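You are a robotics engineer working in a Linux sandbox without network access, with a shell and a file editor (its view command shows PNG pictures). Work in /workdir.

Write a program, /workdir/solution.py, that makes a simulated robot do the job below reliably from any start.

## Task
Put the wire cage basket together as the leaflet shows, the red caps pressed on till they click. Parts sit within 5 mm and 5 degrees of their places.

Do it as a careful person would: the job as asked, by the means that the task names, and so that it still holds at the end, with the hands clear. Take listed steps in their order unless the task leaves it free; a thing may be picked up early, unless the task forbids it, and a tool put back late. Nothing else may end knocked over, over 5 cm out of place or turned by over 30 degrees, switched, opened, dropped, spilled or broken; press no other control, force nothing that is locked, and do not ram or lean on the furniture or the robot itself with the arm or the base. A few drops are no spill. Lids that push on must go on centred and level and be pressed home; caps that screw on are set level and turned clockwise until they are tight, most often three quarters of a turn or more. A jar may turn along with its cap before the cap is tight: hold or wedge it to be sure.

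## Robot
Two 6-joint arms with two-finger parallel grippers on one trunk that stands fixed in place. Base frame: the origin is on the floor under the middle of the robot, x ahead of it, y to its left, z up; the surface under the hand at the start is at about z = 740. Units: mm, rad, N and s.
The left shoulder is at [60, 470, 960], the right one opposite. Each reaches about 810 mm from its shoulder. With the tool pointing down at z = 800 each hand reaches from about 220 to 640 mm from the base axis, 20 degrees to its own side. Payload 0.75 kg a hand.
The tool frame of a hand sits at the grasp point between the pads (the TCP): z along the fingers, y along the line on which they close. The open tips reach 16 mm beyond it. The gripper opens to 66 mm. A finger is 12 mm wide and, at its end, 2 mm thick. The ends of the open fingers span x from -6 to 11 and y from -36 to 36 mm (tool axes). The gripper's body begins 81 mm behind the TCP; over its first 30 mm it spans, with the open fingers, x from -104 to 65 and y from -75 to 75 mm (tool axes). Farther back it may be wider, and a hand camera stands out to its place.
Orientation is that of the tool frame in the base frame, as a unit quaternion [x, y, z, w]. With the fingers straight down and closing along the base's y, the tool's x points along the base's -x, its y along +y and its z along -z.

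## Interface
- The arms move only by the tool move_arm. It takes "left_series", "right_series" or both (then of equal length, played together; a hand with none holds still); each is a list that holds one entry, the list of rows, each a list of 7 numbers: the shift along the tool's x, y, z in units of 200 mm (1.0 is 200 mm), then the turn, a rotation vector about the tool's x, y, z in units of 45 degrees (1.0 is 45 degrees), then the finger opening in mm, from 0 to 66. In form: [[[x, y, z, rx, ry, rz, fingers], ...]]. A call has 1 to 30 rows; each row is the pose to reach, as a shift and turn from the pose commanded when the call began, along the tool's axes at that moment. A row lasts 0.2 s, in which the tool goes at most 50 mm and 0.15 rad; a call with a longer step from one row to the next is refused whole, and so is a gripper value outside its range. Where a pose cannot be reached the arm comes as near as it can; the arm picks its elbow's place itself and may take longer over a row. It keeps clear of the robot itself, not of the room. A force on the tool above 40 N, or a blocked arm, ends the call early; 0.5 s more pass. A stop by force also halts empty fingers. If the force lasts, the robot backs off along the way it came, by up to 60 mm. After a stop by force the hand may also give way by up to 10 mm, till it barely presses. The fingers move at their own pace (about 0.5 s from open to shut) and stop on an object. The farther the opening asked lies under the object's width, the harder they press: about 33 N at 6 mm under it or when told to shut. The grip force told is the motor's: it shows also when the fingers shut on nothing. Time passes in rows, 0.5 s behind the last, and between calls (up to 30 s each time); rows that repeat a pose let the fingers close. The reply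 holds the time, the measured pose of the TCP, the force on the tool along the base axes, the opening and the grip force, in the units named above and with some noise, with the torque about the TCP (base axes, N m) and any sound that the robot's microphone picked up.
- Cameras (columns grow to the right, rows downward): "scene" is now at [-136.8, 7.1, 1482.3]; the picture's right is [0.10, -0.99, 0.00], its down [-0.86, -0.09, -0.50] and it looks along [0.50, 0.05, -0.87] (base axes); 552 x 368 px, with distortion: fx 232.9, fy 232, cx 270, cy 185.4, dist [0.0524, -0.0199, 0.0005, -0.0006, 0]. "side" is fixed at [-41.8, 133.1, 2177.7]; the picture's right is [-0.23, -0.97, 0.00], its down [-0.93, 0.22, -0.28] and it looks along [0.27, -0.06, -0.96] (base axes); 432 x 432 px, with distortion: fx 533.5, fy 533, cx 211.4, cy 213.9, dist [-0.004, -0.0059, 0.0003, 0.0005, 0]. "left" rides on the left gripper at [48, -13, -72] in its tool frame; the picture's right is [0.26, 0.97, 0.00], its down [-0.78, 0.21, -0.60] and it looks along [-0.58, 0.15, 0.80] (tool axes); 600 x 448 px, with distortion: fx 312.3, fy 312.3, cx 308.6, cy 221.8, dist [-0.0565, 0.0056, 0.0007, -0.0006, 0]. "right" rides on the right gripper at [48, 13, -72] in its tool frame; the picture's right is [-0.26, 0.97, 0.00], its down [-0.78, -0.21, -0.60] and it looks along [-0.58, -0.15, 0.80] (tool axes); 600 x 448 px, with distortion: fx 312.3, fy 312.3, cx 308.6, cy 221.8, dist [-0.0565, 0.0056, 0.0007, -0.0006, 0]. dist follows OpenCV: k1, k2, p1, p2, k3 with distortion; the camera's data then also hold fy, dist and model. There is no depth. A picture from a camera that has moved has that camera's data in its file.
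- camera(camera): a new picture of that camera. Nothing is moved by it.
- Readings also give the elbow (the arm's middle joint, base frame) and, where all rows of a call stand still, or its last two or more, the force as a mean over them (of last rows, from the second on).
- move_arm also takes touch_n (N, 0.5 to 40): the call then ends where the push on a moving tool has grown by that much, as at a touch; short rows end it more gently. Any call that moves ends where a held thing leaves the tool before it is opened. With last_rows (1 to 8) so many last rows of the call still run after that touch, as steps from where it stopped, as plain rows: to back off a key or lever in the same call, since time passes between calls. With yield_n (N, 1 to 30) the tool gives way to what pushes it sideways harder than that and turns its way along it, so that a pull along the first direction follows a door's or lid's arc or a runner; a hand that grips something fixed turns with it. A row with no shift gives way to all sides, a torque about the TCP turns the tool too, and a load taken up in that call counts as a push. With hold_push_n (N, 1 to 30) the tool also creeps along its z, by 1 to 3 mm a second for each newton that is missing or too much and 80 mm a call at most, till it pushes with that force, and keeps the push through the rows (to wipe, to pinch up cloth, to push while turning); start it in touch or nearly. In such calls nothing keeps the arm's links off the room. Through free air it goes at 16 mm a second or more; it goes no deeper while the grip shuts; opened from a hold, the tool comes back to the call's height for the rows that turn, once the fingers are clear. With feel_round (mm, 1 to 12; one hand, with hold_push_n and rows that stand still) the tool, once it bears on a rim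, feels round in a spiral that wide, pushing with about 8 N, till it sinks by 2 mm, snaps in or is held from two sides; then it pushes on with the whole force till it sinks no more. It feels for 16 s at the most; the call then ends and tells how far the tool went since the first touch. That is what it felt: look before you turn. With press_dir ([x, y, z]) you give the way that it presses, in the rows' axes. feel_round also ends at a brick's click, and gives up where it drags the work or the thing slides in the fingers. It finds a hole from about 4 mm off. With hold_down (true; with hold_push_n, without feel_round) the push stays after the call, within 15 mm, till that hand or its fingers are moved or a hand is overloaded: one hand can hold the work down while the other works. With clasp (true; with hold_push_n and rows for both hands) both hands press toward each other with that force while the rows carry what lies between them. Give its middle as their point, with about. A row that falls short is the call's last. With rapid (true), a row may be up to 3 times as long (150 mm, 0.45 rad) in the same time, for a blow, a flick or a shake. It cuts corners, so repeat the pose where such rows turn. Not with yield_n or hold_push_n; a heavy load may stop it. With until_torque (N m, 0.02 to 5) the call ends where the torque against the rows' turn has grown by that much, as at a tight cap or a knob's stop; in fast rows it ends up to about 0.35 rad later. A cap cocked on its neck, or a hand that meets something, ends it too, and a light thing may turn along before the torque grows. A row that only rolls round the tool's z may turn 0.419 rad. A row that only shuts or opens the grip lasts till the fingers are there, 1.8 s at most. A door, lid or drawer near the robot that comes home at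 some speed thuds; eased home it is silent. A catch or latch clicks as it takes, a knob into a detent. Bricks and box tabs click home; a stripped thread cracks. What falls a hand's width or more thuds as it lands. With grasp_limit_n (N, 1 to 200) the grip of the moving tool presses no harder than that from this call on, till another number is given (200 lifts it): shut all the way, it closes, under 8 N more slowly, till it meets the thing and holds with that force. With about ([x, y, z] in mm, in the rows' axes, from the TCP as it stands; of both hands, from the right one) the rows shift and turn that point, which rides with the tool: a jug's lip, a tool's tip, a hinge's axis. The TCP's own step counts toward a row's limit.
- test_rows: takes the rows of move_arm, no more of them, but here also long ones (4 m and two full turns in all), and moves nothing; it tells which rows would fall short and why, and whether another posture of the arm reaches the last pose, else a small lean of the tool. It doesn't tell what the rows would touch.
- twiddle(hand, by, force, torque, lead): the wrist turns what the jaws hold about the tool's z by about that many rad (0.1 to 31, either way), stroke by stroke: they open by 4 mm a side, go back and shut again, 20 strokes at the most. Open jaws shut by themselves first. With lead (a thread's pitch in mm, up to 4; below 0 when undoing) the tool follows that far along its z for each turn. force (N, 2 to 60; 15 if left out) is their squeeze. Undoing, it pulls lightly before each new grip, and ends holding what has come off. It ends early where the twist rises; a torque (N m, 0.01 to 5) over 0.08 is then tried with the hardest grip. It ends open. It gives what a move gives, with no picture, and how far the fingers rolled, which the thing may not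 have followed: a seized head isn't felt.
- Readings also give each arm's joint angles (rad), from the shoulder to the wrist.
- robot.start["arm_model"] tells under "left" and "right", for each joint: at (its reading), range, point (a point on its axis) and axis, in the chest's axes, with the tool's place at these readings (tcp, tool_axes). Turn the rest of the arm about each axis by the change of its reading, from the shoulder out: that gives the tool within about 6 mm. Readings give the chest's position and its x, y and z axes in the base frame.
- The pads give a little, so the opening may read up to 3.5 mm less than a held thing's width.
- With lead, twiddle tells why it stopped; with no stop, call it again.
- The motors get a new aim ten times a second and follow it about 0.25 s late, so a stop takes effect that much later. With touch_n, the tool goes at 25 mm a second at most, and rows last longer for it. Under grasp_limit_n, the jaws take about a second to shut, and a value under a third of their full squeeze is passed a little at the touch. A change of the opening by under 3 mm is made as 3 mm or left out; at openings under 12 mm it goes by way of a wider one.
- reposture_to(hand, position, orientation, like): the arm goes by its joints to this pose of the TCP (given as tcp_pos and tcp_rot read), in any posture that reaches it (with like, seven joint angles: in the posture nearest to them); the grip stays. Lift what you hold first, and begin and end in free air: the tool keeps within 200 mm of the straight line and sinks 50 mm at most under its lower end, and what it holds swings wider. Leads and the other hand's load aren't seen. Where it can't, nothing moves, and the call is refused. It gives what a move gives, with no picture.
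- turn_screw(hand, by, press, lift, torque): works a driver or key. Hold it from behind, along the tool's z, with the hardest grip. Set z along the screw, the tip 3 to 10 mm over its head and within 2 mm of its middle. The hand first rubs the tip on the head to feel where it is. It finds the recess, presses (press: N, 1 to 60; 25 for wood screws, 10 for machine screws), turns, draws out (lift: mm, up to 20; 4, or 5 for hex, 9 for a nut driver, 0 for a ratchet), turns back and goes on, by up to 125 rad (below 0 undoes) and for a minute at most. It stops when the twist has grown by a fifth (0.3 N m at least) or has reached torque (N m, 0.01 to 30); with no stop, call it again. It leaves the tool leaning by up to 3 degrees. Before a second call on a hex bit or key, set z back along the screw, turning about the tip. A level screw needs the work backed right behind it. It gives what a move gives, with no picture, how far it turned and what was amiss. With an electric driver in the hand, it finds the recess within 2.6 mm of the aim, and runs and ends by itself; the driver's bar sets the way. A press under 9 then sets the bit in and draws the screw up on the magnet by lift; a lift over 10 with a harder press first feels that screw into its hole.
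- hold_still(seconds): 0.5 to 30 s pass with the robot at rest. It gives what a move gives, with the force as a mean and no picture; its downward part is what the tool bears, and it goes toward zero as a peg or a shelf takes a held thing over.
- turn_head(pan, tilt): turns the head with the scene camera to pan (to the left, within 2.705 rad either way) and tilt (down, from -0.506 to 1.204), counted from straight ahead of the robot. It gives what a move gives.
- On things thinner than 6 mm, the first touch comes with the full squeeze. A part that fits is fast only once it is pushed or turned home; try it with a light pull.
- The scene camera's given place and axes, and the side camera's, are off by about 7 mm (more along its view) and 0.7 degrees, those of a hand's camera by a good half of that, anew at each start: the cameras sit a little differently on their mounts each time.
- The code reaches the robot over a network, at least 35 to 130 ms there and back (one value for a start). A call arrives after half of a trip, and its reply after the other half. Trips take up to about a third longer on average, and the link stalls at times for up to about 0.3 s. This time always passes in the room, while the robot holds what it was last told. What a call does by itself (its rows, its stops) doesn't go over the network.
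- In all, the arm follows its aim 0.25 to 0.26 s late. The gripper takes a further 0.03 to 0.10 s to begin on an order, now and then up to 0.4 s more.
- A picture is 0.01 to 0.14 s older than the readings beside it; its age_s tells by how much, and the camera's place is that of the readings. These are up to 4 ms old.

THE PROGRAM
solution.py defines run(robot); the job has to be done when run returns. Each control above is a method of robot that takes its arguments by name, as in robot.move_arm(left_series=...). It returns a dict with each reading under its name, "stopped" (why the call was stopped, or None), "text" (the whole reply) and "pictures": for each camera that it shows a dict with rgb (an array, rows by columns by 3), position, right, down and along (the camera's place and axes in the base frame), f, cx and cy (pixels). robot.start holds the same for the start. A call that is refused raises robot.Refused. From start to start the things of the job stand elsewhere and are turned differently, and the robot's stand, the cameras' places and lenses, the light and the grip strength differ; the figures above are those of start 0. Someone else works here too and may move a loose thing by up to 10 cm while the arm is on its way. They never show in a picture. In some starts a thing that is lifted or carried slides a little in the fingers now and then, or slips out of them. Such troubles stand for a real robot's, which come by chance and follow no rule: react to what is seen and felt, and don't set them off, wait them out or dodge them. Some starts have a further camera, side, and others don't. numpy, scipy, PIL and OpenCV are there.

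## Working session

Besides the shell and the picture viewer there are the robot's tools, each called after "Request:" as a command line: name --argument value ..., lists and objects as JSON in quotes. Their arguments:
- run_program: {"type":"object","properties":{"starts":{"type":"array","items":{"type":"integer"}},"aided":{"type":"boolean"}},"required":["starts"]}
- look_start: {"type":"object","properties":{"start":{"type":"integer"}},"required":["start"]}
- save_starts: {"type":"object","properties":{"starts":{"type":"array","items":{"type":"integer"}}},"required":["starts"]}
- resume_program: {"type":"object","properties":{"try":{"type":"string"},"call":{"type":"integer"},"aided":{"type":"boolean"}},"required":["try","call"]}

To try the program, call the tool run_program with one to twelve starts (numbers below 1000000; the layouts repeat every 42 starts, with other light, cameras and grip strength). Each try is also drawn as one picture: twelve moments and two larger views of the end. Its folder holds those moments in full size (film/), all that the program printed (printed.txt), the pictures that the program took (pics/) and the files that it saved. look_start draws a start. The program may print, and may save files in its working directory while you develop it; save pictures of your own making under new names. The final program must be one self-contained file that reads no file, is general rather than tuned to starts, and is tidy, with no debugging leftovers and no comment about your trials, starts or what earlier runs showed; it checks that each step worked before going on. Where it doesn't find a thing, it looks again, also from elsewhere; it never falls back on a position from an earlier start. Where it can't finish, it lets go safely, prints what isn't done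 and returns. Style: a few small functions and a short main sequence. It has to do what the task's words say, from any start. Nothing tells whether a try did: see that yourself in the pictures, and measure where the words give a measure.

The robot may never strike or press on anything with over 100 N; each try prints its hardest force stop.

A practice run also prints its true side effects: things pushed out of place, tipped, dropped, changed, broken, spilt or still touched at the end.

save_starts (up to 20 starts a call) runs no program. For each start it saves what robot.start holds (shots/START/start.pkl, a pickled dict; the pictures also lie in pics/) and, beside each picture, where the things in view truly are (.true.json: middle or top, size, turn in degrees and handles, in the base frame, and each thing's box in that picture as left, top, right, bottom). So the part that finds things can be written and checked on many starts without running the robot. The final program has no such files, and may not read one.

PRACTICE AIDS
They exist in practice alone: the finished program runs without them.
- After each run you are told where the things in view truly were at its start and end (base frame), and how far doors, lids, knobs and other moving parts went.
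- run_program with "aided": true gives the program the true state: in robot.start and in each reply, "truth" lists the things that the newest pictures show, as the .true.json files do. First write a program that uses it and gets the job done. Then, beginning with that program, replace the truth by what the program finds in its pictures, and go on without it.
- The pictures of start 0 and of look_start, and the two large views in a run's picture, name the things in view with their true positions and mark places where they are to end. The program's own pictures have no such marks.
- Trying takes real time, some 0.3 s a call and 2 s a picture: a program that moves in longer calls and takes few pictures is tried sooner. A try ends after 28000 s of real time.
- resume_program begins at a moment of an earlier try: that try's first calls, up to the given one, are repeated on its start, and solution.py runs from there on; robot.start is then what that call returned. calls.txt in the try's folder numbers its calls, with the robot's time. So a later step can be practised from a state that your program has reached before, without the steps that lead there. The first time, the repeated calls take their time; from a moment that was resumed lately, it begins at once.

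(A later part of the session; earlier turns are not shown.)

```bash
cd /workdir/dev; cat src/70_plan.py src/75_survey.py src/78_hunt.py
```

```text
# ---------------------------------------------------------------- planning grasps and views

STAND_OFF, HAND_GAP = 55.0, 12.0
ATTITUDES = np.array([turn('z', yaw * DEG) @ turn('y', pitch * DEG) @ turn('x', roll * DEG) for yaw in range(0, 360, 20)
                      for pitch in range(-150, 181, 30) for roll in range(-90, 91, 30)])
Hold = collections.namedtuple('Hold', 'arm grasp q cost')


def strain(q):
    """The cost of a posture: none well inside the joints' ranges, endless at their ends."""
    room = np.minimum(q - JOINT_LIMITS[0], JOINT_LIMITS[1] - q) - [0, 0.01, 0.2, 0, 0.05, 0.04]
    return 9 * np.sum(np.where(room < 0, np.inf, np.maximum(1 - room / [0.1, 0.19, 0.5, 0.4, 0.3, 0.3], 0) ** 3), axis=-1)


def crowding(gaps, enough=16.0):
    return np.inf if gaps.min() < 1.5 else 12 * np.linalg.norm(np.maximum(1 - gaps / enough, 0) ** 3)


def tipping(kind, grasp, a, b):
    """The cost of a panel's tipping over on the direct way from one posture to another."""
    q = np.moveaxis(np.linspace(a, b, 5), -1, 0)
    tool = turn('y', q[1] + q[2]) @ turn('z', q[3]) @ turn('y', q[4]) @ turn('z', q[5])
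    upright = tool[..., 2, :3] @ (kind.up_at(grasp) @ grasp[:3, :3])
    return (kind in PANELS) * 30 * (upright[::4].min(0) - upright.min(0)) ** 2


def opening_for(kind, grasp):
    return kind.width_at(grasp) + 20


def cheapest(costs, surcharge):
    """The least cost and its index, given lower bounds and a function that works out the rest for an index."""
    best = np.inf, None
    for index in np.argsort(costs)[:200]:
        if costs[index] < best[0] - 0.1:
            best = min(best, (costs[index] + surcharge(index), index), key=lambda entry: entry[0])
    return best


def rate_grasp(arm, kind, grasp, pose, lift, obstacles, held=False):
    """The cost of holding a part at a pose and a lift above it, and the twin of that pose that is best for it."""
    def crowded(k):
        stages = (near[k], opening), ((near[k] + back[k]) / 2, opening), (back[k], OPEN)
        return crowding(np.min([obstacles.gaps(arm.points(q, hand_points(width))) for q, width in stages], axis=0))

    tools, opening = pose @ kind.twins @ grasp, opening_for(kind, grasp)
    above, near, back = arm.joints_to(np.array([shift(z=lift) @ tools, tools, tools @ shift(z=-STAND_OFF)]))
    costs = np.max([strain(above), strain(near), strain(back) / 2], axis=0)
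    cost, index = cheapest(costs + tipping(kind, grasp, arm.q, above) if held else costs, crowded)
    return cost, None if index is None else kind.twins[index]


def rate_grasps(room, kind, pose, lift, obstacles):
    """The ways to hold a part at a pose, by arm and grasp number."""
    holds = {}
    for arm, (number, (grasp, price)) in itertools.product(room.arms, enumerate(kind.grasps)):
        cost, twin = rate_grasp(arm, kind, grasp, pose, lift, obstacles)
        if twin is not None:
            holds[arm, number] = Hold(arm, twin @ grasp, arm.joints_to(pose @ twin @ grasp), cost + price)
    return holds


def by_cost(holds):
    return sorted(holds.values(), key=lambda hold: hold.cost)


def meeting_pose(room, part, holds):
    """A pose in the air at which both arms reach their grasps on a part: if it can be, low and well over the table,
    upright, and near the postures that the arms come from and go on to."""
    def crowded(k):
        clouds = [hold.arm.points(q[k], hand_points(OPEN)) for hold, q in postures]
        apart = [Boxes(postures[a][0].arm.bulk(postures[a][1][k])[:2]).clearance(clouds[b]) for a, b in ((0, 2), (2, 0))]
        return crowding(np.r_[apart, obstacles.gaps(np.r_[(*clouds, apply(poses[k], part.kind.points))])] - 20, 20)

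    obstacles = room.obstacles([part])
    places = np.array([shift(room.front + x, y, TABLE + z) for x in (30, 90, 150) for y in (-70, 70) for z in (160, 220, 280, 340)])
    poses = (places[:, None] @ ATTITUDES @ shift(*-part.kind.middle)).reshape(-1, 4, 4)
    postures = [(hold, hold.arm.joints_to(poses @ hold.grasp @ shift(z=-back))) for hold in holds for back in (0, STAND_OFF)]
    costs = sum(strain(q) / 2 + abs(q[:, 3]) / 10 + abs(q - hold.q).sum(1) / 12 for hold, q in postures)
    costs += (15 if part.kind in PANELS else 2) * (1 - poses[:, 2, :3] @ part.kind.up_at(holds[0].grasp) + abs(poses[:, 2, 1]) / 4)
    costs += np.repeat((places[:, 2, 3] - TABLE) / 150 + ((places[:, 0, 3] - room.front - 150) / 80) ** 2, len(ATTITUDES))
    for hold, q in postures[::2]:
        tips = tipping(part.kind, hold.grasp, hold.q, q[costs < np.inf]) * (hold.q is not PARKED)
        costs[costs < np.inf] += np.where(tips < 6, tips, np.inf)
    index = cheapest(costs, crowded)[1]
    return None if index is None else poses[index]


def hands_apart(kind, grasp, other, gap):
    boxes = Boxes([(grasp, hand_bulk(kind.width_at(grasp) + 10))])
    stages = (0, opening_for(kind, other)), (STAND_OFF, OPEN)
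    return all(boxes.clearance(apply(other @ shift(z=-back), hand_points(width))) > gap for back, width in stages)


def plan_meeting(room, part, given, taken, gap):
    """The twin of the taker's grasp with which a part can be handed over, and the part's pose for that; or None."""
    for grasp in part.kind.twins @ taken.grasp:
        if hands_apart(part.kind, given.grasp, grasp, gap):
            pose = meeting_pose(room, part, [given, taken._replace(grasp=grasp)])
            if pose is not None:
                return grasp, pose


def plan_handover(room, part, given, puts, gap):
    """A meeting after which the other arm can place a part, or else hand it back for that; or None."""
    kind, taker = part.kind, room.other(given.arm)
    lasts = [twin @ put.grasp for put in by_cost(puts) if put.arm is given.arm for twin in kind.twins][:60]
    middles = (Hold(taker, grasp, PARKED, price) for grasp, price in sorted(kind.grasps, key=lambda entry: entry[1])
               if any(hands_apart(kind, given.grasp, twin @ grasp, gap) for twin in kind.twins)
               and any(hands_apart(kind, grasp, last, HAND_GAP) for last in lasts))
    holds = itertools.chain((put for put in by_cost(puts) if put.arm is taker), middles)
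    return next(filter(None, (plan_meeting(room, part, given, taken, gap) for taken in holds)), None)


def plan_pick(room, parts, puts):
    """Which of some parts to pick up and how, given the holds that can put it in place."""
    picks = [(part, key, pick) for part in parts
             for key, pick in rate_grasps(room, part.kind, part.pose, 50, room.obstacles([part])).items()]
    plans = []
    for (part, key, pick), (put_key, put) in itertools.product(picks, puts.items()):
        if key == put_key:
            extra = tipping(part.kind, pick.grasp, pick.q, put.q) - part.kind.grasps[key[1]][1]
            plans.append((pick.cost + put.cost + extra, part, pick, None))
        elif put.arm is not pick.arm and part.kind is not CAP:
            plans.append((pick.cost + put.cost + 5, part, pick, put))
    for rank, (cost, part, pick, taken) in enumerate(sorted(plans, key=lambda plan: plan[0])):
        if not taken or rank < 5000 and plan_meeting(room, part, pick, taken, HAND_GAP):
            note('plan', part.kind.name, cost, pick.arm.side, describe(pick.grasp), bool(taken))  # DEV
            return part, pick
    for part, _, pick in sorted(picks, key=lambda entry: entry[2].cost)[:60]:
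        if plan_handover(room, part, pick, puts, HAND_GAP - 2):
            note('plan', part.kind.name, 100 + pick.cost, pick.arm.side, describe(pick.grasp))  # DEV
            return part, pick
    dump('noplan', (room, parts, puts))  # DEV
    raise Trouble(f'the hands cannot bring a {parts[0].kind.name} to its place')


def gazes(arm, target, distances, obstacles):
    """Postures from which an arm's camera has a point in the free part of its picture."""
    heading = np.arctan2(*(target - arm.shoulder)[1::-1]) / DEG + arm.belief.random.uniform(-10, 10)
    for distance, swing, tilt in itertools.product(distances, (0, -25, 25, -50, 50, -75, 75), (25, 0, 50, -20)):
        seen = apply(arm.camera.local, np.array([0, -0.28, 0.96]) * distance)
        q = arm.joints_to(grasp_at(target, heading + swing, tilt) @ PAD @ shift(*-seen))
        if strain(q) < 4 and obstacles.clearance(arm.points(q, hand_points(OPEN))) > 30:
            yield q


def relative_motion(thing, other, points):
    """How points move with one thing against another, per unit of each of the belief's corrections."""
    motion = thing.locate()[1] - other.locate()[1]
    return np.concatenate([twists(shift(*-point))[:3] @ motion for point in points])


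def turn_to(room, arm, target, motion, drop=0.0, distances=(180, 230, 290, 360, 440, 530)):
    """Brings an arm's camera to where its picture of a point tells most about some motion.
    It leaves room for the other hand to go down by a drop, and to draw back."""
    belief, here, root = room.belief, arm.q, room.belief.root()

    def doubt_left(q):
        arm.q = q
        samples = belief.visible(arm.lens, arm.camera, room.things, room.screens(arm))
        before_deck = hidden(9 * samples['point'], DECK.far, inverse(arm.camera.pose) @ room.all(DECK)[0].pose)
        samples, arm.q = select(samples, ~before_deck | (samples['tone'] != WIRE)), here
        of_load = np.array([thing is other.load for thing in room.things])[samples['thing']]
        shown = 300 + of_load * samples['weight'] @ np.sqrt(abs(samples['point'][:, 2]))
        return np.sum(motion @ narrowed(root, samples['rate'] @ root, samples['trust'] / 3) * motion) / shown ** 2

    other = room.other(arm)
    leeway = [shift(z=-down) @ other.pose @ shift(z=-back) for down in (0, drop) for back in (0, STAND_OFF)]
    obstacles = room.obstacles(more=[bulk for tool in leeway for bulk in other.bulk(other.joints_to(tool))])
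    postures = list(itertools.islice(gazes(arm, target, distances, obstacles), 28))
    if len(postures) < 3: note('few gazes', len(postures))  # DEV
    if postures:
        travel(room, arm, min(postures, key=doubt_left), OPEN)


# ---------------------------------------------------------------- getting to know the room

def lookouts(room):
    """Readies one camera after another to look over the table: the head's, then the hands' from several places."""
    yield None
    yield None
    for arm in room.arms[::-1]:
        for x, y in ((620, 300), (380, 330), (330, 60), (560, 60)):
            target = np.array([x, y * np.sign(arm.shoulder[1]), TABLE])
            for q in itertools.islice(gazes(arm, target, (450, 520), room.obstacles()), 1):
                travel(room, arm, q, OPEN)
                yield arm
        park(room, arm)


def set_found(thing, camera, pose):
    """Stands a thing where a camera saw it on the table; it shares that camera's error."""
    eye, motion = camera.locate()
    ray, motion = pose[:3, 3] - eye[:3, 3], twists(shift(*-pose[:3, 3])) @ motion
    motion[:3] -= np.outer(ray / ray[2], motion[2])
    motion[3:5] = 0
    doubt = doubt_of((3, 3, 0.2), 0.05) if thing.kind is CAP else doubt_of((8, 8, 0.2), (0.05, 0.05, 3))
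    thing.put(None, pose, doubt, twists(shift(*pose[:3, 3])) @ motion)


def find(room, kind, skip=0):
    """Looks for a kind of thing till it is found, passing over the first few lookouts if asked to."""
    for viewer in itertools.islice(lookouts(room), skip, None):
        view, camera = room.picture(viewer)
        score, pose = search(view, camera.pose, kind, room.screens(viewer, room.things, 3))
        note('find', kind.name, float(score))  # DEV
        if score > 0.25:
            thing = room.add(kind, None, pose, doubt_of(0, 0))
            set_found(thing, camera, pose)
            return thing
    raise Trouble(f'no {kind.name} is to be seen')


def find_again(room):
    """Follows the deck, the rack or the stand, should someone have moved one of them."""
    view, head = room.picture()
    for thing in (*room.all(DECK), *room.all(RACK), *room.all(STAND)):
        others = [other for other in room.things if not other.rides_on(thing)]
        score, pose = search(view, head.pose, thing.kind, room.screens(None, others, 3))
        if score > 0.25 and np.linalg.norm(pose[:2, 3] - thing.pose[:2, 3]) > 18:
            x, y, *_, yaw = to_step(inverse(thing.pose) @ pose)
            motion = shift(x, y) @ turn('z', (yaw + np.pi / 4) % (np.pi / 2) - np.pi / 4)
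            room.choose((view, head), thing, [(np.eye(4), doubt_of(0, 0)), (motion, doubt_of((8, 8, 0), (0, 0, 4)))])
    room.study(view, head, [*filter(None, (room.lost, *(arm.load for arm in room.arms)))])


def survey(room):
    """Parks the arms, finds the things, and learns each arm's errors from a few looks at them. Gives the deck."""
    room.things = []
    for arm in room.arms:
        arm.follow([arm.q + 0.15 * RISE])
        arm.reposture(PARKED)
        gauge_camera(room, arm)
    room.take(room.robot.turn_head(pan=0.0, tilt=0.85))
    deck, rack, stand, _ = (find(room, kind) for kind in (DECK, RACK, STAND, LEAFLET))
    for kind, y in RACK_SLOTS:
        room.add(kind, rack, shift(0, y, 12), doubt_of((0.8, 0.5, 0.2), (0.9, 0.1, 0.2)))
    unsure = [stand] + [room.add(POST, stand, shift(36 * sx, 40 * sy, 8), doubt_of(0.2, 0.2)) for sx, sy in CORNERS]
    view, head = room.picture()
    room.study(view, head, unsure)
    room.wall = room.all(LEAFLET)[0].pose[0, 3] + 190
    for holder in (stand, rack):
        arm = min(room.arms, key=lambda arm: abs(arm.shoulder[1] - holder.pose[1, 3]))
        for thing in (deck, deck, holder, holder):
            errors = np.eye(len(room.belief.mean))[[*arm.offsets, thing.slots[5]]]
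            turn_to(room, arm, apply(thing.pose, (0, 0, 50)), errors, distances=(340, 450))
            picture = room.picture(arm)
            if thing in unsure:   # the stand is nearly square: try it both ways round
                room.choose(picture, stand, [(turn('z', angle), doubt_of(0, 0)) for angle in (0, np.pi / 2)], 0)
                unsure = []
            room.study(*picture, unsure)
        park(room, arm)
    room.front = front_edge(view, head.pose)
    return deck


# ---------------------------------------------------------------- finding a part that has fallen or swung

WAYS = 12   # directions of edges that are told apart
FLIPS = np.array([np.eye(4)] + [turn(axis, np.pi) for axis in 'xyz'])


def way_of(dx, dy):
    return np.rint(np.arctan2(dy, dx) * (WAYS / np.pi)).astype(int) % WAYS


class Clue:
    """The edges in a picture that no known thing accounts for, made ready for trying many poses of a part."""

    def __init__(self, room, view, camera, part):
        others, self.eye = [thing for thing in room.things if thing is not part], camera.pose
        self.view, self.marks = view, part.kind.far.marks()
        rays = np.dstack([(np.dstack(np.meshgrid(*map(np.arange, view.size))) - view.centre) / view.focal, np.ones(view.size[::-1])])
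        shade = 30 * colour_maps(view, self.eye)['red'] if part.kind is CAP else view.image.mean(2) / view.grain
        shade = cv2.remap(shade, np.float32(view.project(rays)), None, cv2.INTER_LINEAR, borderMode=cv2.BORDER_REPLICATE)
        dx, dy = cv2.Sobel(shade, -1, 1, 0), cv2.Sobel(shade, -1, 0, 1)
        edges = (cv2.Canny(np.int16(dx), np.int16(dy), 12, 24, L2gradient=True) > 0) & (way_of(dy, -dx) == np.arange(WAYS)[:, None, None])
        samples, known = room.belief.visible(view, camera, others, room.screens(camera.parent)), np.zeros_like(edges)
        known[(way_of(*(samples['normal'][:, ::-1] * [1, -1]).T), *self.pixels(*(samples['point'][:, :2] / samples['point'][:, 2:]).T))] = True
        edges &= ~maximum_filter(known, (3, 7, 7), mode='wrap')
        self.away = np.array([cv2.distanceTransform(np.uint8(~layer), cv2.DIST_L2, 3) for layer in maximum_filter(edges, (3, 1, 1), mode='wrap')])
        coarse = 2000 * rays[2::4, 2::4]
        depth = 2000 * np.min([free_share(coarse.reshape(-1, 3), shape, inverse(self.eye) @ pose, grow)
                               for shape, pose, grow in room.screens(camera.parent, others, -2)], axis=0)
        self.depth = np.pad(cv2.resize(depth.reshape(coarse.shape[:2]), view.size - 8, interpolation=cv2.INTER_NEAREST), 4)

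    def focus(self, blur):
        """Sets how many pixels off a mark may lie. Where edges are dense, a hit counts for less."""
        hit = np.exp(-0.5 * (self.away / blur) ** 2)
        self.worth = hit - 0.15 - 0.5 * np.array([cv2.blur(layer, (41, 41)) for layer in hit])

    def pixels(self, x, y):
        view = self.view
        return [(value * float(view.focal[k]) + float(view.centre[k] + 0.5)).clip(0, view.size[k] - 1).astype(int) for k, value in ((1, y), (0, x))]

    def rate(self, poses):
        (x, y, z), (dx, dy, dz) = (np.moveaxis(np.float32(inverse(self.eye) @ poses)[:, :3] @ marks, 1, 0) for marks in self.marks)
        x, y = x / z.clip(1), y / z.clip(1)
        row, column = self.pixels(x, y)
        return np.mean(self.worth[way_of(dx - x * dz, dy - y * dz), row, column] * (z < self.depth[row, column]), axis=1)


def jolts(random, count, mm, degrees):
    """Random motions, from a tenth of a size up to all of it."""
    steps = random.normal(size=(count, 6)) * doubt_of(mm, degrees) * 0.1 ** random.random((count, 1))
    motions = np.tile(np.eye(4), (count, 1, 1))
    motions[:, :3, :3], motions[:, :3, 3] = Rotation.from_rotvec(steps[:, 3:]).as_matrix(), steps[:, :3]
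    return motions


def fallen_poses(random, kind, place, spread, count=30000):
    """Random poses in which a part may have come to rest near a place: flat or leaning, on the table or on something."""
    yaw, side, end = random.uniform(0, 4, (3, count)) * np.pi / 2
    level = random.random(count) < 0.5
    poses = turn('z', yaw) @ turn('x', side - level * (side % (np.pi / 2))) @ turn('y', end - end % (np.pi / 2)) @ shift(*-kind.middle)
    poses[:, :2, 3] += place[:2] + jolts(random, count, spread, 0)[:, :2, 3]
    poses[:, 2, 3] = TABLE + random.choice([0, 0, 12, 32, 50], count) - np.min(poses[:, 2, :3] @ kind.points.T, axis=1)
    return poses


def unlikeliness(part):
    """A function that tells how unlikely poses are for a part, given where it was thought to be."""
    def fallen(poses):
        sunk = TABLE - np.min(poses[:, 2, :3] @ corners.T + poses[:, 2, 3:], axis=1)
        gone = np.linalg.norm((poses - was)[:, :2] @ np.r_[part.kind.middle, 1], axis=1)
        return (sunk - 4).clip(0) / 100 + gone / 4000 + (1 - poses[:, 2, 2]) / 40

    def swung(poses):
        tools = np.linalg.inv(poses) @ was @ grasp
        slid, twisted = np.linalg.norm((tools - grasp)[:, :3] @ PAD[:, 3], axis=1), abs((tools - grasp)[:, :3, 1] @ edge)
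        return (slid - 15).clip(0) / 100 + (twisted - 0.1).clip(0) + (1 - tools[:, :3, 2] @ grasp[:3, 2]) / 40

    was, corners = part.pose, box_points(part.kind.bulk[0], 999)
    grasp = inverse(part.on_parent) @ inverse(PAD)
    edge = np.cross(part.kind.up_at(grasp), (0, 1, 0)) if part.kind in PANELS else (0, 0, 1)
    return fallen if part.parent.kind else swung


def best_poses(random, kind, clues, poses, penalty):
    """Improves many guesses at a part's pose by random changes, keeping ever fewer. Gives them, best first, and its score."""
    def rate(poses):
        return np.mean([clue.rate(poses) for clue in clues], axis=0) - penalty(poses)

    middle, size = shift(*kind.middle), np.ptp(kind.bulk[0], axis=1)
    for blur, keep in ((7, 3000), (6, 1000), (5, 500), (4, 200), (3, 80), (2, 30), (1.5, 10)):
        for clue in clues:
            clue.focus(blur)
        poses = poses[np.argsort(-np.concatenate([rate(some) for some in np.array_split(poses, 10)]))[:keep]]
        for _ in range(6):
            count = 3000 // keep * keep
            motions = jolts(random, count, 3 * blur, 3 * blur)
            leaps = random.random(count) < 0.25
            motions[leaps] = (FLIPS[random.integers(0, 4, count)] @ jolts(random, count, size / 3, 0))[leaps]
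            tries = np.r_[[poses], poses @ middle @ motions.reshape(-1, keep, 4, 4) @ inverse(middle)]
            poses = tries[rate(tries.reshape(-1, 4, 4)).reshape(-1, keep).argmax(0), np.arange(keep)]
    note('hunt', np.sort(-rate(poses))[[0, 9]] * -100, [int(100 * clue.rate(poses[[rate(poses).argmax()]])[0]) for clue in clues])  # DEV
    return poses[np.argsort(-rate(poses))], rate(poses).max()


def look_round(room, part, target, distances, clues):
    """Adds clues from the free hands' cameras, each looking at a point from a new side."""
    def merit(q):
        eye = arm.frames(q)[-1] @ arm.camera.local
        around = apply(inverse(eye), target + box_points((-30, 30, -30, 30, 0, 0), 20))
        blocked = np.mean(np.any([hidden(around, shape, inverse(eye) @ pose) for shape, pose, _ in screens], axis=0))
        ray = unit(eye[:3, 3] - target)
        return min(np.linalg.norm(ray - unit(clue.eye[:3, 3] - target)) for clue in clues) + ray[2] / 3 - blocked - around[0, 2] / 700

    free = sorted((arm for arm in room.arms if not arm.load), key=lambda arm: np.linalg.norm(arm.shoulder - target))
    for arm, count in zip(free, (2, 1)):
        screens = room.screens(arm, [thing for thing in room.things if thing is not part])
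        keep_out = [(shift(*target), (-110, 110, -110, 110, -110, 90))] + room.other(arm).bulk()
        postures = list(gazes(arm, target, distances, room.obstacles(more=keep_out)))
        for _ in range(min(count, len(postures))):
            travel(room, arm, max(postures, key=merit), OPEN)
            picture = room.picture(arm)
            room.study(*picture, [part])
            dump('clue', (room, *picture, part))  # DEV
            clues.append(Clue(room, *picture, part))
        park(room, arm)


def find_lost(room):
    """Finds the part that is not where it was thought to be: from afar first, then from nearer."""
    part, random = room.lost, room.belief.random
    holder, penalty, clues = part.parent, unlikeliness(part), [Clue(room, *room.picture(), part)]
    dump('clue', (room, clues[0].view, room.head, part))  # DEV
    before, poses = part.on_parent, np.array([shift(z=z) @ part.pose for z in range(0, 170, 3)])
    for distances, spread in (((400, 480, 560), 250), ((280, 340, 420, 500), 100)):
        target = apply(part.pose, part.kind.middle)
        look_round(room, part, target, distances, clues)
        guesses = fallen_poses(random, part.kind, target, spread) if holder.kind else holder.pose @ jolts(random, 9000, 20, 90) @ before
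        poses, score = best_poses(random, part.kind, clues, np.r_[poses, guesses], penalty)
        part.put(holder, inverse(holder.pose) @ poses[0] if score > 0.12 else before, doubt_of(2.5, 2.5))
        note('FOUND', part.kind.name, part.pose[2, :3], true_of(part))  # DEV
    if score < 0.12:
        raise Trouble(f'the {part.kind.name} is nowhere to be seen')
    room.lost = None
```

```bash
cd /workdir/dev; cat build.py lib.py evrun.sh ev.py evs.py h1.py; ls eps | wc -l; ls eps | head -5
```

```text
import sys,glob,re
mode=sys.argv[1];extra=sys.argv[2:]
s=''.join(open(f).read() for f in sorted(glob.glob('/workdir/dev/src/*.py')))
if mode=='final':
    s=''.join(l for l in s.splitlines(True) if not l.rstrip().endswith('# DEV')).rstrip()+'\n'
else:
    for f in extra: s+='\n'+open(f).read()
    s+='\n'+open('/workdir/dev/hooks.py').read()
compile(s,'solution.py','exec')
open('/workdir/solution.py','w').write(s);print(len(s.splitlines()),'lines')
import glob,pickle,sys,time,os
sys.path.insert(0,'/workdir/dev')
for f in sorted(glob.glob('/workdir/dev/src/*.py')): exec(compile(open(f).read(),f,'exec'))
from mont import mont
np.set_printoptions(suppress=True,linewidth=200,precision=1)
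def note(*a): print(*a)
def load(run):
    f=open(f'/workdir/runs/{run}/replies.pkl','rb');start=pickle.load(f);C=[]
    while True:
        try: C.append(pickle.load(f))
        except Exception: break
    return start,C
def pic(p): return {**p,'rgb':cv2.imdecode(p['rgb'],1)} if p['rgb'].ndim<3 else p
def rectify(view,pose,xr,yr,res=0.25,plane='xy',off=0):
    X,Y=np.meshgrid(np.arange(*xr,res),np.arange(yr[1],yr[0],-res))
    P=np.stack({'xy':[X,Y,X*0+off],'xz':[X,X*0+off,Y],'yz':[X*0+off,X,Y]}[plane],-1)
    px=view.project(apply(pose,P))
    return view.colours(px)[:,:,::-1]*view.shows(px)[...,None]
def grid(im,xr,yr,res,st=20):
    im=np.ascontiguousarray(im.clip(0,255).astype('u1'))
    for x in range(int(np.ceil(xr[0]/st)*st),xr[1],st):
        cv2.putText(im,str(x),(int((x-xr[0])/res),10),0,.35,(0,255,255))
        for y in range(int(np.ceil(yr[0]/st)*st),yr[1],st):
            cv2.circle(im,(int((x-xr[0])/res),int((yr[1]-y)/res)),1,(0,255,255),-1);cv2.putText(im,str(y),(0,int((yr[1]-y)/res)),0,.35,(0,255,255))
    return im
def overlay(view,samples,fit=None,sc=1,gamma=0.7):
    im=(255*(view.image[:,:,::-1]/255).clip(0,1)**gamma).astype('u1')
    im=cv2.resize(im,None,fx=sc,fy=sc,interpolation=cv2.INTER_CUBIC)
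    for k,(p,n) in enumerate(zip(samples['pixel'],samples['normal'])):
        t=n[::-1]*[-1,1]*1.2
        c=(255,255,0) if fit is None else (0,255,0) if fit[k]>0.3 else (0,0,255)
        cv2.line(im,tuple((((p-t+.5)*sc-.5)*16).astype(int)),tuple((((p+t+.5)*sc-.5)*16).astype(int)),c,1,cv2.LINE_AA,4)
    return im
def tool(l,c): return make_pose(Rotation.from_quat(l[c+'_tcp_rot']).as_matrix(),l[c+'_tcp_pos'])

def undump(f):
    class U(pickle.Unpickler):
        def persistent_load(s,k): return globals()[k]
    return U(open(f,'rb')).load()
def dump(*a): pass
#!/bin/bash
# evrun.sh name patch kinds
export OMP_NUM_THREADS=1 OPENBLAS_NUM_THREADS=1; cd /workdir/dev
R=($(ls eps | sed 's/.pkl//')); n=$((${#R[@]}/2))
python3 ev.py /tmp/$1_a.pkl "$2" ${3:-pdslc} ${R[@]:0:$n} & python3 ev.py /tmp/$1_b.pkl "$2" ${3:-pdslc} ${R[@]:$n}; wait
python3 -c "
import pickle;pickle.dump(pickle.load(open('/tmp/$1_a.pkl','rb'))+pickle.load(open('/tmp/$1_b.pkl','rb')),open('/tmp/$1.pkl','wb'))"
"""evaluates watch() over recorded episodes: python3 ev.py out.pkl 'patch code or file' kinds runs..."""
exec(open('/workdir/dev/replay.py').read())
import io
out,patch,kinds=sys.argv[1:4]
if patch: exec(open(patch).read() if os.path.exists(patch) else patch)
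chosen=[]
def note(*a):
    if a[0]=='chose': chosen.append(a[1])
class U(pickle.Unpickler):
    def persistent_load(s,k): return globals()[k]
def err(thing,T):
    c=apply(thing.pose,thing.kind.middle);key={'post':'corner post'}.get(thing.kind.name,thing.kind.name.split()[0])
    T=[t for t in T if key in t['name']]
    if not T: return None,None
    t=min(T,key=lambda t:np.linalg.norm(t['centre']-c));e=c-t['centre']+[0,0,18*(thing.kind is DECK)]
    return (e,t) if np.linalg.norm(e)<45 else (None,None)
rows=[]
for run_ in sys.argv[4:]:
    R=Replay(run_);W=pickle.load(open(f'/workdir/dev/eps/{run_}.pkl','rb'));starts=[i for i,w in enumerate(W) if w[1]=='inspect']+[len(W)]
    for i,j in zip(starts,starts[1:]):
        room,arm,others=U(io.BytesIO(W[i][2])).load();room.robot=R;who={w[0]:w[1] for w in W[i:j]};part=arm.load
        if part.kind.name[0] not in kinds or not others: continue
        for k,viewer in R.walk(room,W[i][0]-1,W[j-1][0]):
            if k not in who:
                if 'look' in globals(): look(room,arm,viewer)
                else: room.look(viewer)
                continue
            if who[k]=='lead_in': arm.pads.loosen(doubt_of((0.6, 0.1, 0.6), (0.5, 0.7, 0.3)))
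            chosen.clear();bad=''
            try: watch(room,arm,*others*(who[k]=='inspect'))
            except Trouble as t: bad=str(t)
            T=R.cur['truth'];T=T['things'] if isinstance(T,dict) else T
            e,t=err(part,T);d,_=err(others[0],T)
            if e is None or d is None: continue
            yaw=np.arctan2(part.pose[1,0],part.pose[0,0])/DEG
            rows.append((run_,k,part.kind.name[0],who[k],*(e-d),np.arccos(part.pose[2,2].clip(-1,1))/DEG-t['tilt'],((yaw-t['yaw']+45)%90-45)*(part.kind is not CAP),list(chosen),bad))
pickle.dump(rows,open(out,'wb'))
import pickle,sys,numpy as np
np.set_printoptions(precision=2,suppress=True,linewidth=200)
for name in sys.argv[1:]:
    if name=='-v': continue
    rows=[r for f in name.split('+') for r in pickle.load(open(f'/tmp/{f}.pkl','rb'))];print(name)
    for k in 'pdslc':
        R=[r for r in rows if r[2]==k]
        if not R: continue
        E=np.array([r[4:9] for r in R]);bad=(np.hypot(E[:,0],E[:,1])>2.5)|(abs(E[:,2])>3.5)|(abs(E[:,3])>(5 if k=='c' else 2.5))
        print(' ',k,len(R),'rms',np.sqrt(np.mean(E**2,0)),'mean|.|',abs(E).mean(0),'bad',bad.sum(),'chosen',sum(bool(r[9]) for r in R),'trouble',sum(bool(r[10]) for r in R))
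        if '-v' in sys.argv:
            for r,b in zip(R,bad):
                if b or r[10]: print('     ',r[0],r[1],r[3],np.array(r[4:9]).round(1),r[9],r[10])
"re-run hunts offline: h1.py run..."
exec(open('/workdir/dev/lib.py').read())
import re
N=[]
def note(*a): N.append(a)
def hunts(run):
    d=f'/workdir/runs/{run}';found=[int(m[1]) for l in open(d+'/log.txt') if (m:=re.match(r'\[(\d+) \d+s\] FOUND',l))]
    F=sorted(glob.glob(d+'/clue*.pkl'));G=[]
    for f in F:
        (room,view,cam,part),truth=undump(f)
        if cam is room.head: G.append([])
        G[-1].append((int(f[-8:-4]),room,view,cam,part,truth))
    return [g for g in G if len(g)>2],found
def err(part,pose,g):
    key={'post':'corner post'}.get(k:=part.kind.name.split()[0],k);c=apply(pose,part.kind.middle)
    others=[apply(t.pose,t.kind.middle) for t in g[0][1].things if t.kind is part.kind and t is not part]
    T=[t for e in g for t in e[5] if key in t['name'] and all(np.linalg.norm(t['centre']-o)>16 for o in others)]
    if not T: return '?'
    t=min(T,key=lambda t:np.linalg.norm(t['centre']-c));return f"d{np.linalg.norm(t['centre']-c):.0f} tilt {np.arccos(pose[2,2])/DEG:.0f}/{t['tilt']} gone {np.linalg.norm((t['centre']-apply(part.pose,part.kind.middle))[:2]):.0f}"
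if __name__=='__main__':
  for run in sys.argv[1:]:
    G,found=hunts(run)
    for g in G:
        part=g[0][4];rnd=np.random.default_rng(1);pen=unlikeliness(part);held=not part.parent.kind or part.parent.kind.name=='fingers'
        if held: part.parent.kind=None;pen=unlikeliness(part)
        clues=[Clue(*e[1:5]) for e in g];poses=np.array([shift(z=z)@part.pose for z in range(0,170,3)]);t=time.time()
        first=min([n for n in found if n>=g[0][0]]+[9999]);pose=part.pose
        for cl,spread in((clues[:sum(e[0]<=first for e in g)],250),(clues,100)):
            guesses=part.parent.pose@jolts(rnd,9000,20,90)@inverse(part.parent.pose)@pose if held else fallen_poses(rnd,part.kind,apply(pose,part.kind.middle),spread)
            poses=best_poses(rnd,part.kind,cl,np.r_[poses,guesses],pen)[0];pose=poses[0]
        print(run[4:],g[0][0],part.kind.name[:5],'held'*held,err(part,pose,g),*N[-1][1:],flush=True)
16
021_start102.pkl
021_start105.pkl
021_start110.pkl
021_start115.pkl
021_start38.pkl
```

```bash
cd /workdir/dev; cat replay.py rp.py; cat src/40_filter.py; grep -n "CAP\b" src/25_things.py
```

```text
exec(open('/workdir/dev/lib.py').read())
class Replay:
    """Feeds recorded calls to a Room: iterate to get (call number, viewer) with the room's readings set."""
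    def __init__(s,run): s.start,s.C=load(run)
    def camera(s,camera): return {'pictures':{camera:pic(s.cur['pictures'][camera])}}
    def walk(s,room,a=0,b=None):
        for k,(n,kw,r) in list(enumerate(s.C,1))[a:b]:
            if isinstance(r,str): continue
            if n=='camera': s.cur=r;yield k,{'left':room.arms[0],'right':room.arms[1]}.get(kw['camera'])
            else: room.take(r)
    def truths(s,b):
        o={}
        for r in [s.start]+[c[2] for c in s.C[:b]]:
            t=r.get('truth',[]);t=t['things'] if isinstance(t,dict) else t
            for x in t:
                if 'centre' in x: o[x['name'],tuple(x['centre'])]=x
        return list(o.values())
def fingers(room,arm):
    arm.pads.put(arm, np.eye(4), doubt_of(0.15, 0.05));arm.pads.kind = Kind('fingers', finger_shape(arm.width, True), HAND_BULK)
    room.belief.observe(*room.picture(arm), [arm.pads], [])
def fmt(r): return ' '.join(f"{t.kind.name[:2]}:{n:.0f}/{f*100:.0f}" for t,(n,f) in r.items() if n>8)
"""exact replay of a run with the code in a folder; dumps the room at each watch: python3 rp.py srcdir run"""
import glob,pickle,sys,time,os
for f in sorted(glob.glob(sys.argv[1]+'/*.py')): exec(compile(open(f).read(),f,'exec'))
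run_=sys.argv[2]
f=open(f'/workdir/runs/{run_}/replies.pkl','rb')
def note(*a): pass
def true_of(t): return ''
def describe(g): return ''
def dump(*a): pass
class Fake:
    Refused=OSError
    def __init__(s): s.start=pickle.load(f);s.n=0
    def __getattr__(s,name):
        def call(**kw):
            n,k,r=pickle.load(f)
            assert n==name and k.keys()==kw.keys() and k.get('camera')==kw.get('camera'),(s.n,n,name)
            if isinstance(r,str): raise OSError(r)
            s.n+=1
            return {**r,'pictures':{c:{**p,'rgb':cv2.imdecode(p['rgb'],1)} for c,p in r['pictures'].items()}}
        return call
import io
W=[];_watch=watch
def watch(room,arm,*others):
    names={id(v):k for k,v in globals().items() if isinstance(v,Kind) or isinstance(v,type) and k[0]!='_' and k not in('Rotation','KDTree','ConvexHull','Fake')}
    class P(pickle.Pickler):
        def persistent_id(s,o):
            if isinstance(o,Fake) or o is OSError or isinstance(o,np.ndarray) and o.ndim==3 and o.size>1e5: return 'TABLE'
            return names.get(id(o))
    who=sys._getframe(1).f_code.co_name;b=io.BytesIO()
    if who=='inspect': P(b).dump((room,arm,others))
    W.append((room.robot.n+1,who,b.getvalue()))
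    _watch(room,arm,*others)
r=Fake()
try: run(r);print(run_,'whole',r.n)
except (AssertionError,EOFError) as e: print(run_,'diverged',e)
pickle.dump(W,open(f'/workdir/dev/eps/{run_}.pkl','wb'))

# ---------------------------------------------------------------- what is known, and how well

class Belief:
    """A Kalman filter over small corrections to every pose in the room, the arms' and cameras' included."""

    def __init__(self):
        self.mean, self.cov, self.surprise = np.zeros(0), np.zeros((0, 0)), 0.0
        self.random = np.random.default_rng(0)

    def add(self, spread):
        slots = np.arange(len(spread)) + len(self.mean)
        self.mean, self.cov = np.pad(self.mean, (0, len(spread))), np.pad(self.cov, (0, len(spread)))
        self.fade(slots, 0, spread)
        return slots

    def fade(self, slots, keep, spread):
        """Keeps only a share of what is known about some corrections, and adds new doubt."""
        self.mean[slots] *= keep
        self.cov[:, slots] *= keep
        self.cov[slots] *= np.reshape(keep, (-1, 1))
        self.cov[slots, slots] += np.square(spread)

    def tie(self, slots, rate):
        """Starts some corrections anew from nought, as following the others at a rate."""
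        self.mean[slots] = 0
        self.cov[slots] = rate @ self.cov
        self.cov[:, slots] = self.cov @ rate.T

    def root(self):
        values, vectors = np.linalg.eigh(self.cov)
        return vectors * np.sqrt(values.clip(0))

    def visible(self, view, camera, things, screens):
        """The edge samples that a camera should see, with the pixels that each moves per unit of each correction."""
        eye, eye_motion = camera.locate()
        batches, placed = [], []
        for number, thing in enumerate(things):
            pose, motion = thing.locate()
            pose = inverse(eye) @ pose
            shape = thing.kind.shape_from(np.linalg.norm(pose[:3, 3]) / view.focal[0])
            batch = edge_samples(view, shape, pose)
            point, normal = batch['point'], batch['normal']
            pull = np.c_[normal, -np.sum(normal * point[:, :2], 1) / point[:, 2]] * view.focal[0] / point[:, 2:]
            batch['rate'] = np.c_[pull, np.cross(point, pull)] @ (twists(inverse(eye)) @ (motion - eye_motion))
            batch['thing'] = np.full(len(point), number)
            batches.append(batch)
            placed.append((shape, pose, -0.15))
        samples = {key: np.concatenate([batch[key] for batch in batches]) for key in batches[0]}
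        placed += [(shape, inverse(eye) @ pose, grow) for shape, pose, grow in screens]
        samples = select(samples, ~np.any([hidden(samples['point'], *entry) for entry in placed], axis=0))
        group, shared = samples['thing'] * 1000 + samples['edge'], overlap(samples)
        crowd, weight = np.bincount(group)[group], samples['weight'] / shared
        noise2 = 0.4 ** 2 + (70 / samples['point'][:, 2]) ** 2
        return dict(samples, weight=weight, noise2=noise2, trust=weight / shared / noise2 / (1 + crowd / 3),
                    vote=weight / np.sqrt(1 + crowd / 8))

    def observe(self, view, camera, things, screens):
        """Fits the things' edges to a picture. Gives, for each thing, its samples in view and the share that fit."""
        root, prior = self.root(), self.mean.copy()
        place = np.zeros(len(prior))
        for scatter in (1.3, 0.25, 0):
            samples = self.visible(view, camera, things, screens)
            if len(samples['edge']) < 8:
                self.mean = prior
                return {thing: (0, 0.0) for thing in things}
            rate = samples['rate'] @ root
            doubt = np.linalg.norm(rate, axis=1).max() * scatter
            edges = nearest_edges(edge_response(view, samples, int(min(5 + 2.5 * doubt, 90))))
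            place, fit = self._match(samples, rate, edges, place, scatter, int(np.clip(50 * (doubt - 1), 1, 1500)))
            self.mean = prior + root @ place
        self.cov, self.surprise = narrowed(root, rate, fit * samples['trust']), place @ place
        self.last = samples, edges, fit, place @ place  # DEV
        seen = np.bincount(samples['thing'], samples['weight'] * np.maximum(fit, contrast_due(view, samples)), len(things))
        found = np.bincount(samples['thing'], samples['weight'] * fit, len(things))
        return {thing: (seen[k], found[k] / max(seen[k], 1)) for k, thing in enumerate(things)}

    def _match(self, samples, rate, edges, start, scatter, count):
        """Draws many guesses to the picture's nearest edges and keeps the one that fits best."""
        values, basis = np.linalg.eigh(rate.T @ (rate * samples['trust'][:, None]))
        basis = basis[:, values >= min(0.02, values[-1])][:, -20 * (count > 1):]
        gain, origin, size = rate @ basis, start @ basis, basis.shape[1]
        products = (gain[:, None] * gain[:, :, None]).reshape(len(gain), -1)
        guesses = origin + scatter * self.random.normal(size=(count, size))
        guesses[0] = origin
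        offset, sure = edges
        reach = offset.shape[1] // 2
        for width in (6, 5, 4, 3, 2, 1.5, 1, 0.8, 0.8)[0 if count > 1 else 5:]:
            moved = (guesses - origin) @ gain.T
            at = np.arange(len(gain)), np.rint(moved + reach).astype(int).clip(0, 2 * reach)
            fit = sure[at] * np.exp(-0.5 * (offset[at] - moved) ** 2 / (width ** 2 + samples['noise2']))
            best = np.argsort(0.5 * np.sum(guesses ** 2, 1) - fit @ samples['vote'])[:count if width > 4 else len(fit) // 3 + 2]
            fit, aims, weight = fit[best], offset[at][best] + gain @ origin, fit[best] * samples['trust']
            guesses = np.linalg.solve(np.eye(size) + (weight @ products).reshape(-1, size, size),
                                      (weight * aims @ gain)[..., None])[..., 0]
        return start + basis @ (guesses[0] - origin), fit[0]


def narrowed(root, rate, weight):
    """The covariance that is left after some measurements."""
    return root @ np.linalg.solve(np.eye(len(root)) + rate.T @ (rate * weight[:, None]), root.T)


def doubt_of(mm, degrees):
    return np.r_[np.broadcast_to(mm, 3), np.broadcast_to(degrees, 3) * DEG]


class Frame:
    """A pose on a parent frame (or in the room), with a correction that the belief keeps."""

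    def __init__(self, belief, parent, local, doubt, kind=None):
        self.belief, self.parent, self.local, self.kind = belief, parent, local, kind
        self.slots = belief.add(doubt)

    @property
    def pose(self):
        return (self.parent.pose if self.parent else np.eye(4)) @ self.on_parent

    @property
    def on_parent(self):
        return self.local @ from_step(self.belief.mean[self.slots])

    def locate(self):
        """The pose, and its motion per unit of each of the belief's corrections."""
        pose, motion = self.parent.locate() if self.parent else (np.eye(4), np.zeros((6, len(self.belief.mean))))
        pose = pose @ self.on_parent
        motion[:, self.slots] += twists(pose)
        return pose, motion

    def put(self, parent, local, doubt, motion=None):
        """Sets the pose anew. Besides its own doubt it may have that of a motion."""
        self.parent, self.local = parent, local
        self.belief.mean[self.slots] = 0
        self.belief.tie(self.slots, twists(inverse(self.pose)) @ (0 * self.belief.cov[:6] if motion is None else motion))
        self.loosen(doubt)

    def move(self, motion, doubt):
        """Moves on from the present pose, which stays as doubtful as it was."""
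        own = self.locate()[1] - (self.parent.locate()[1] if self.parent else 0)
        self.put(self.parent, self.on_parent @ motion, doubt, own)

    def rides_on(self, frame):
        return self is frame or isinstance(self.parent, Frame) and self.parent.rides_on(frame)

    def loosen(self, doubt):
        self.belief.fade(self.slots, 1, doubt)

184:DECK, POST, CAP, LEAFLET = deck_kind(), post_kind(), cap_kind(), leaflet_kind()
```

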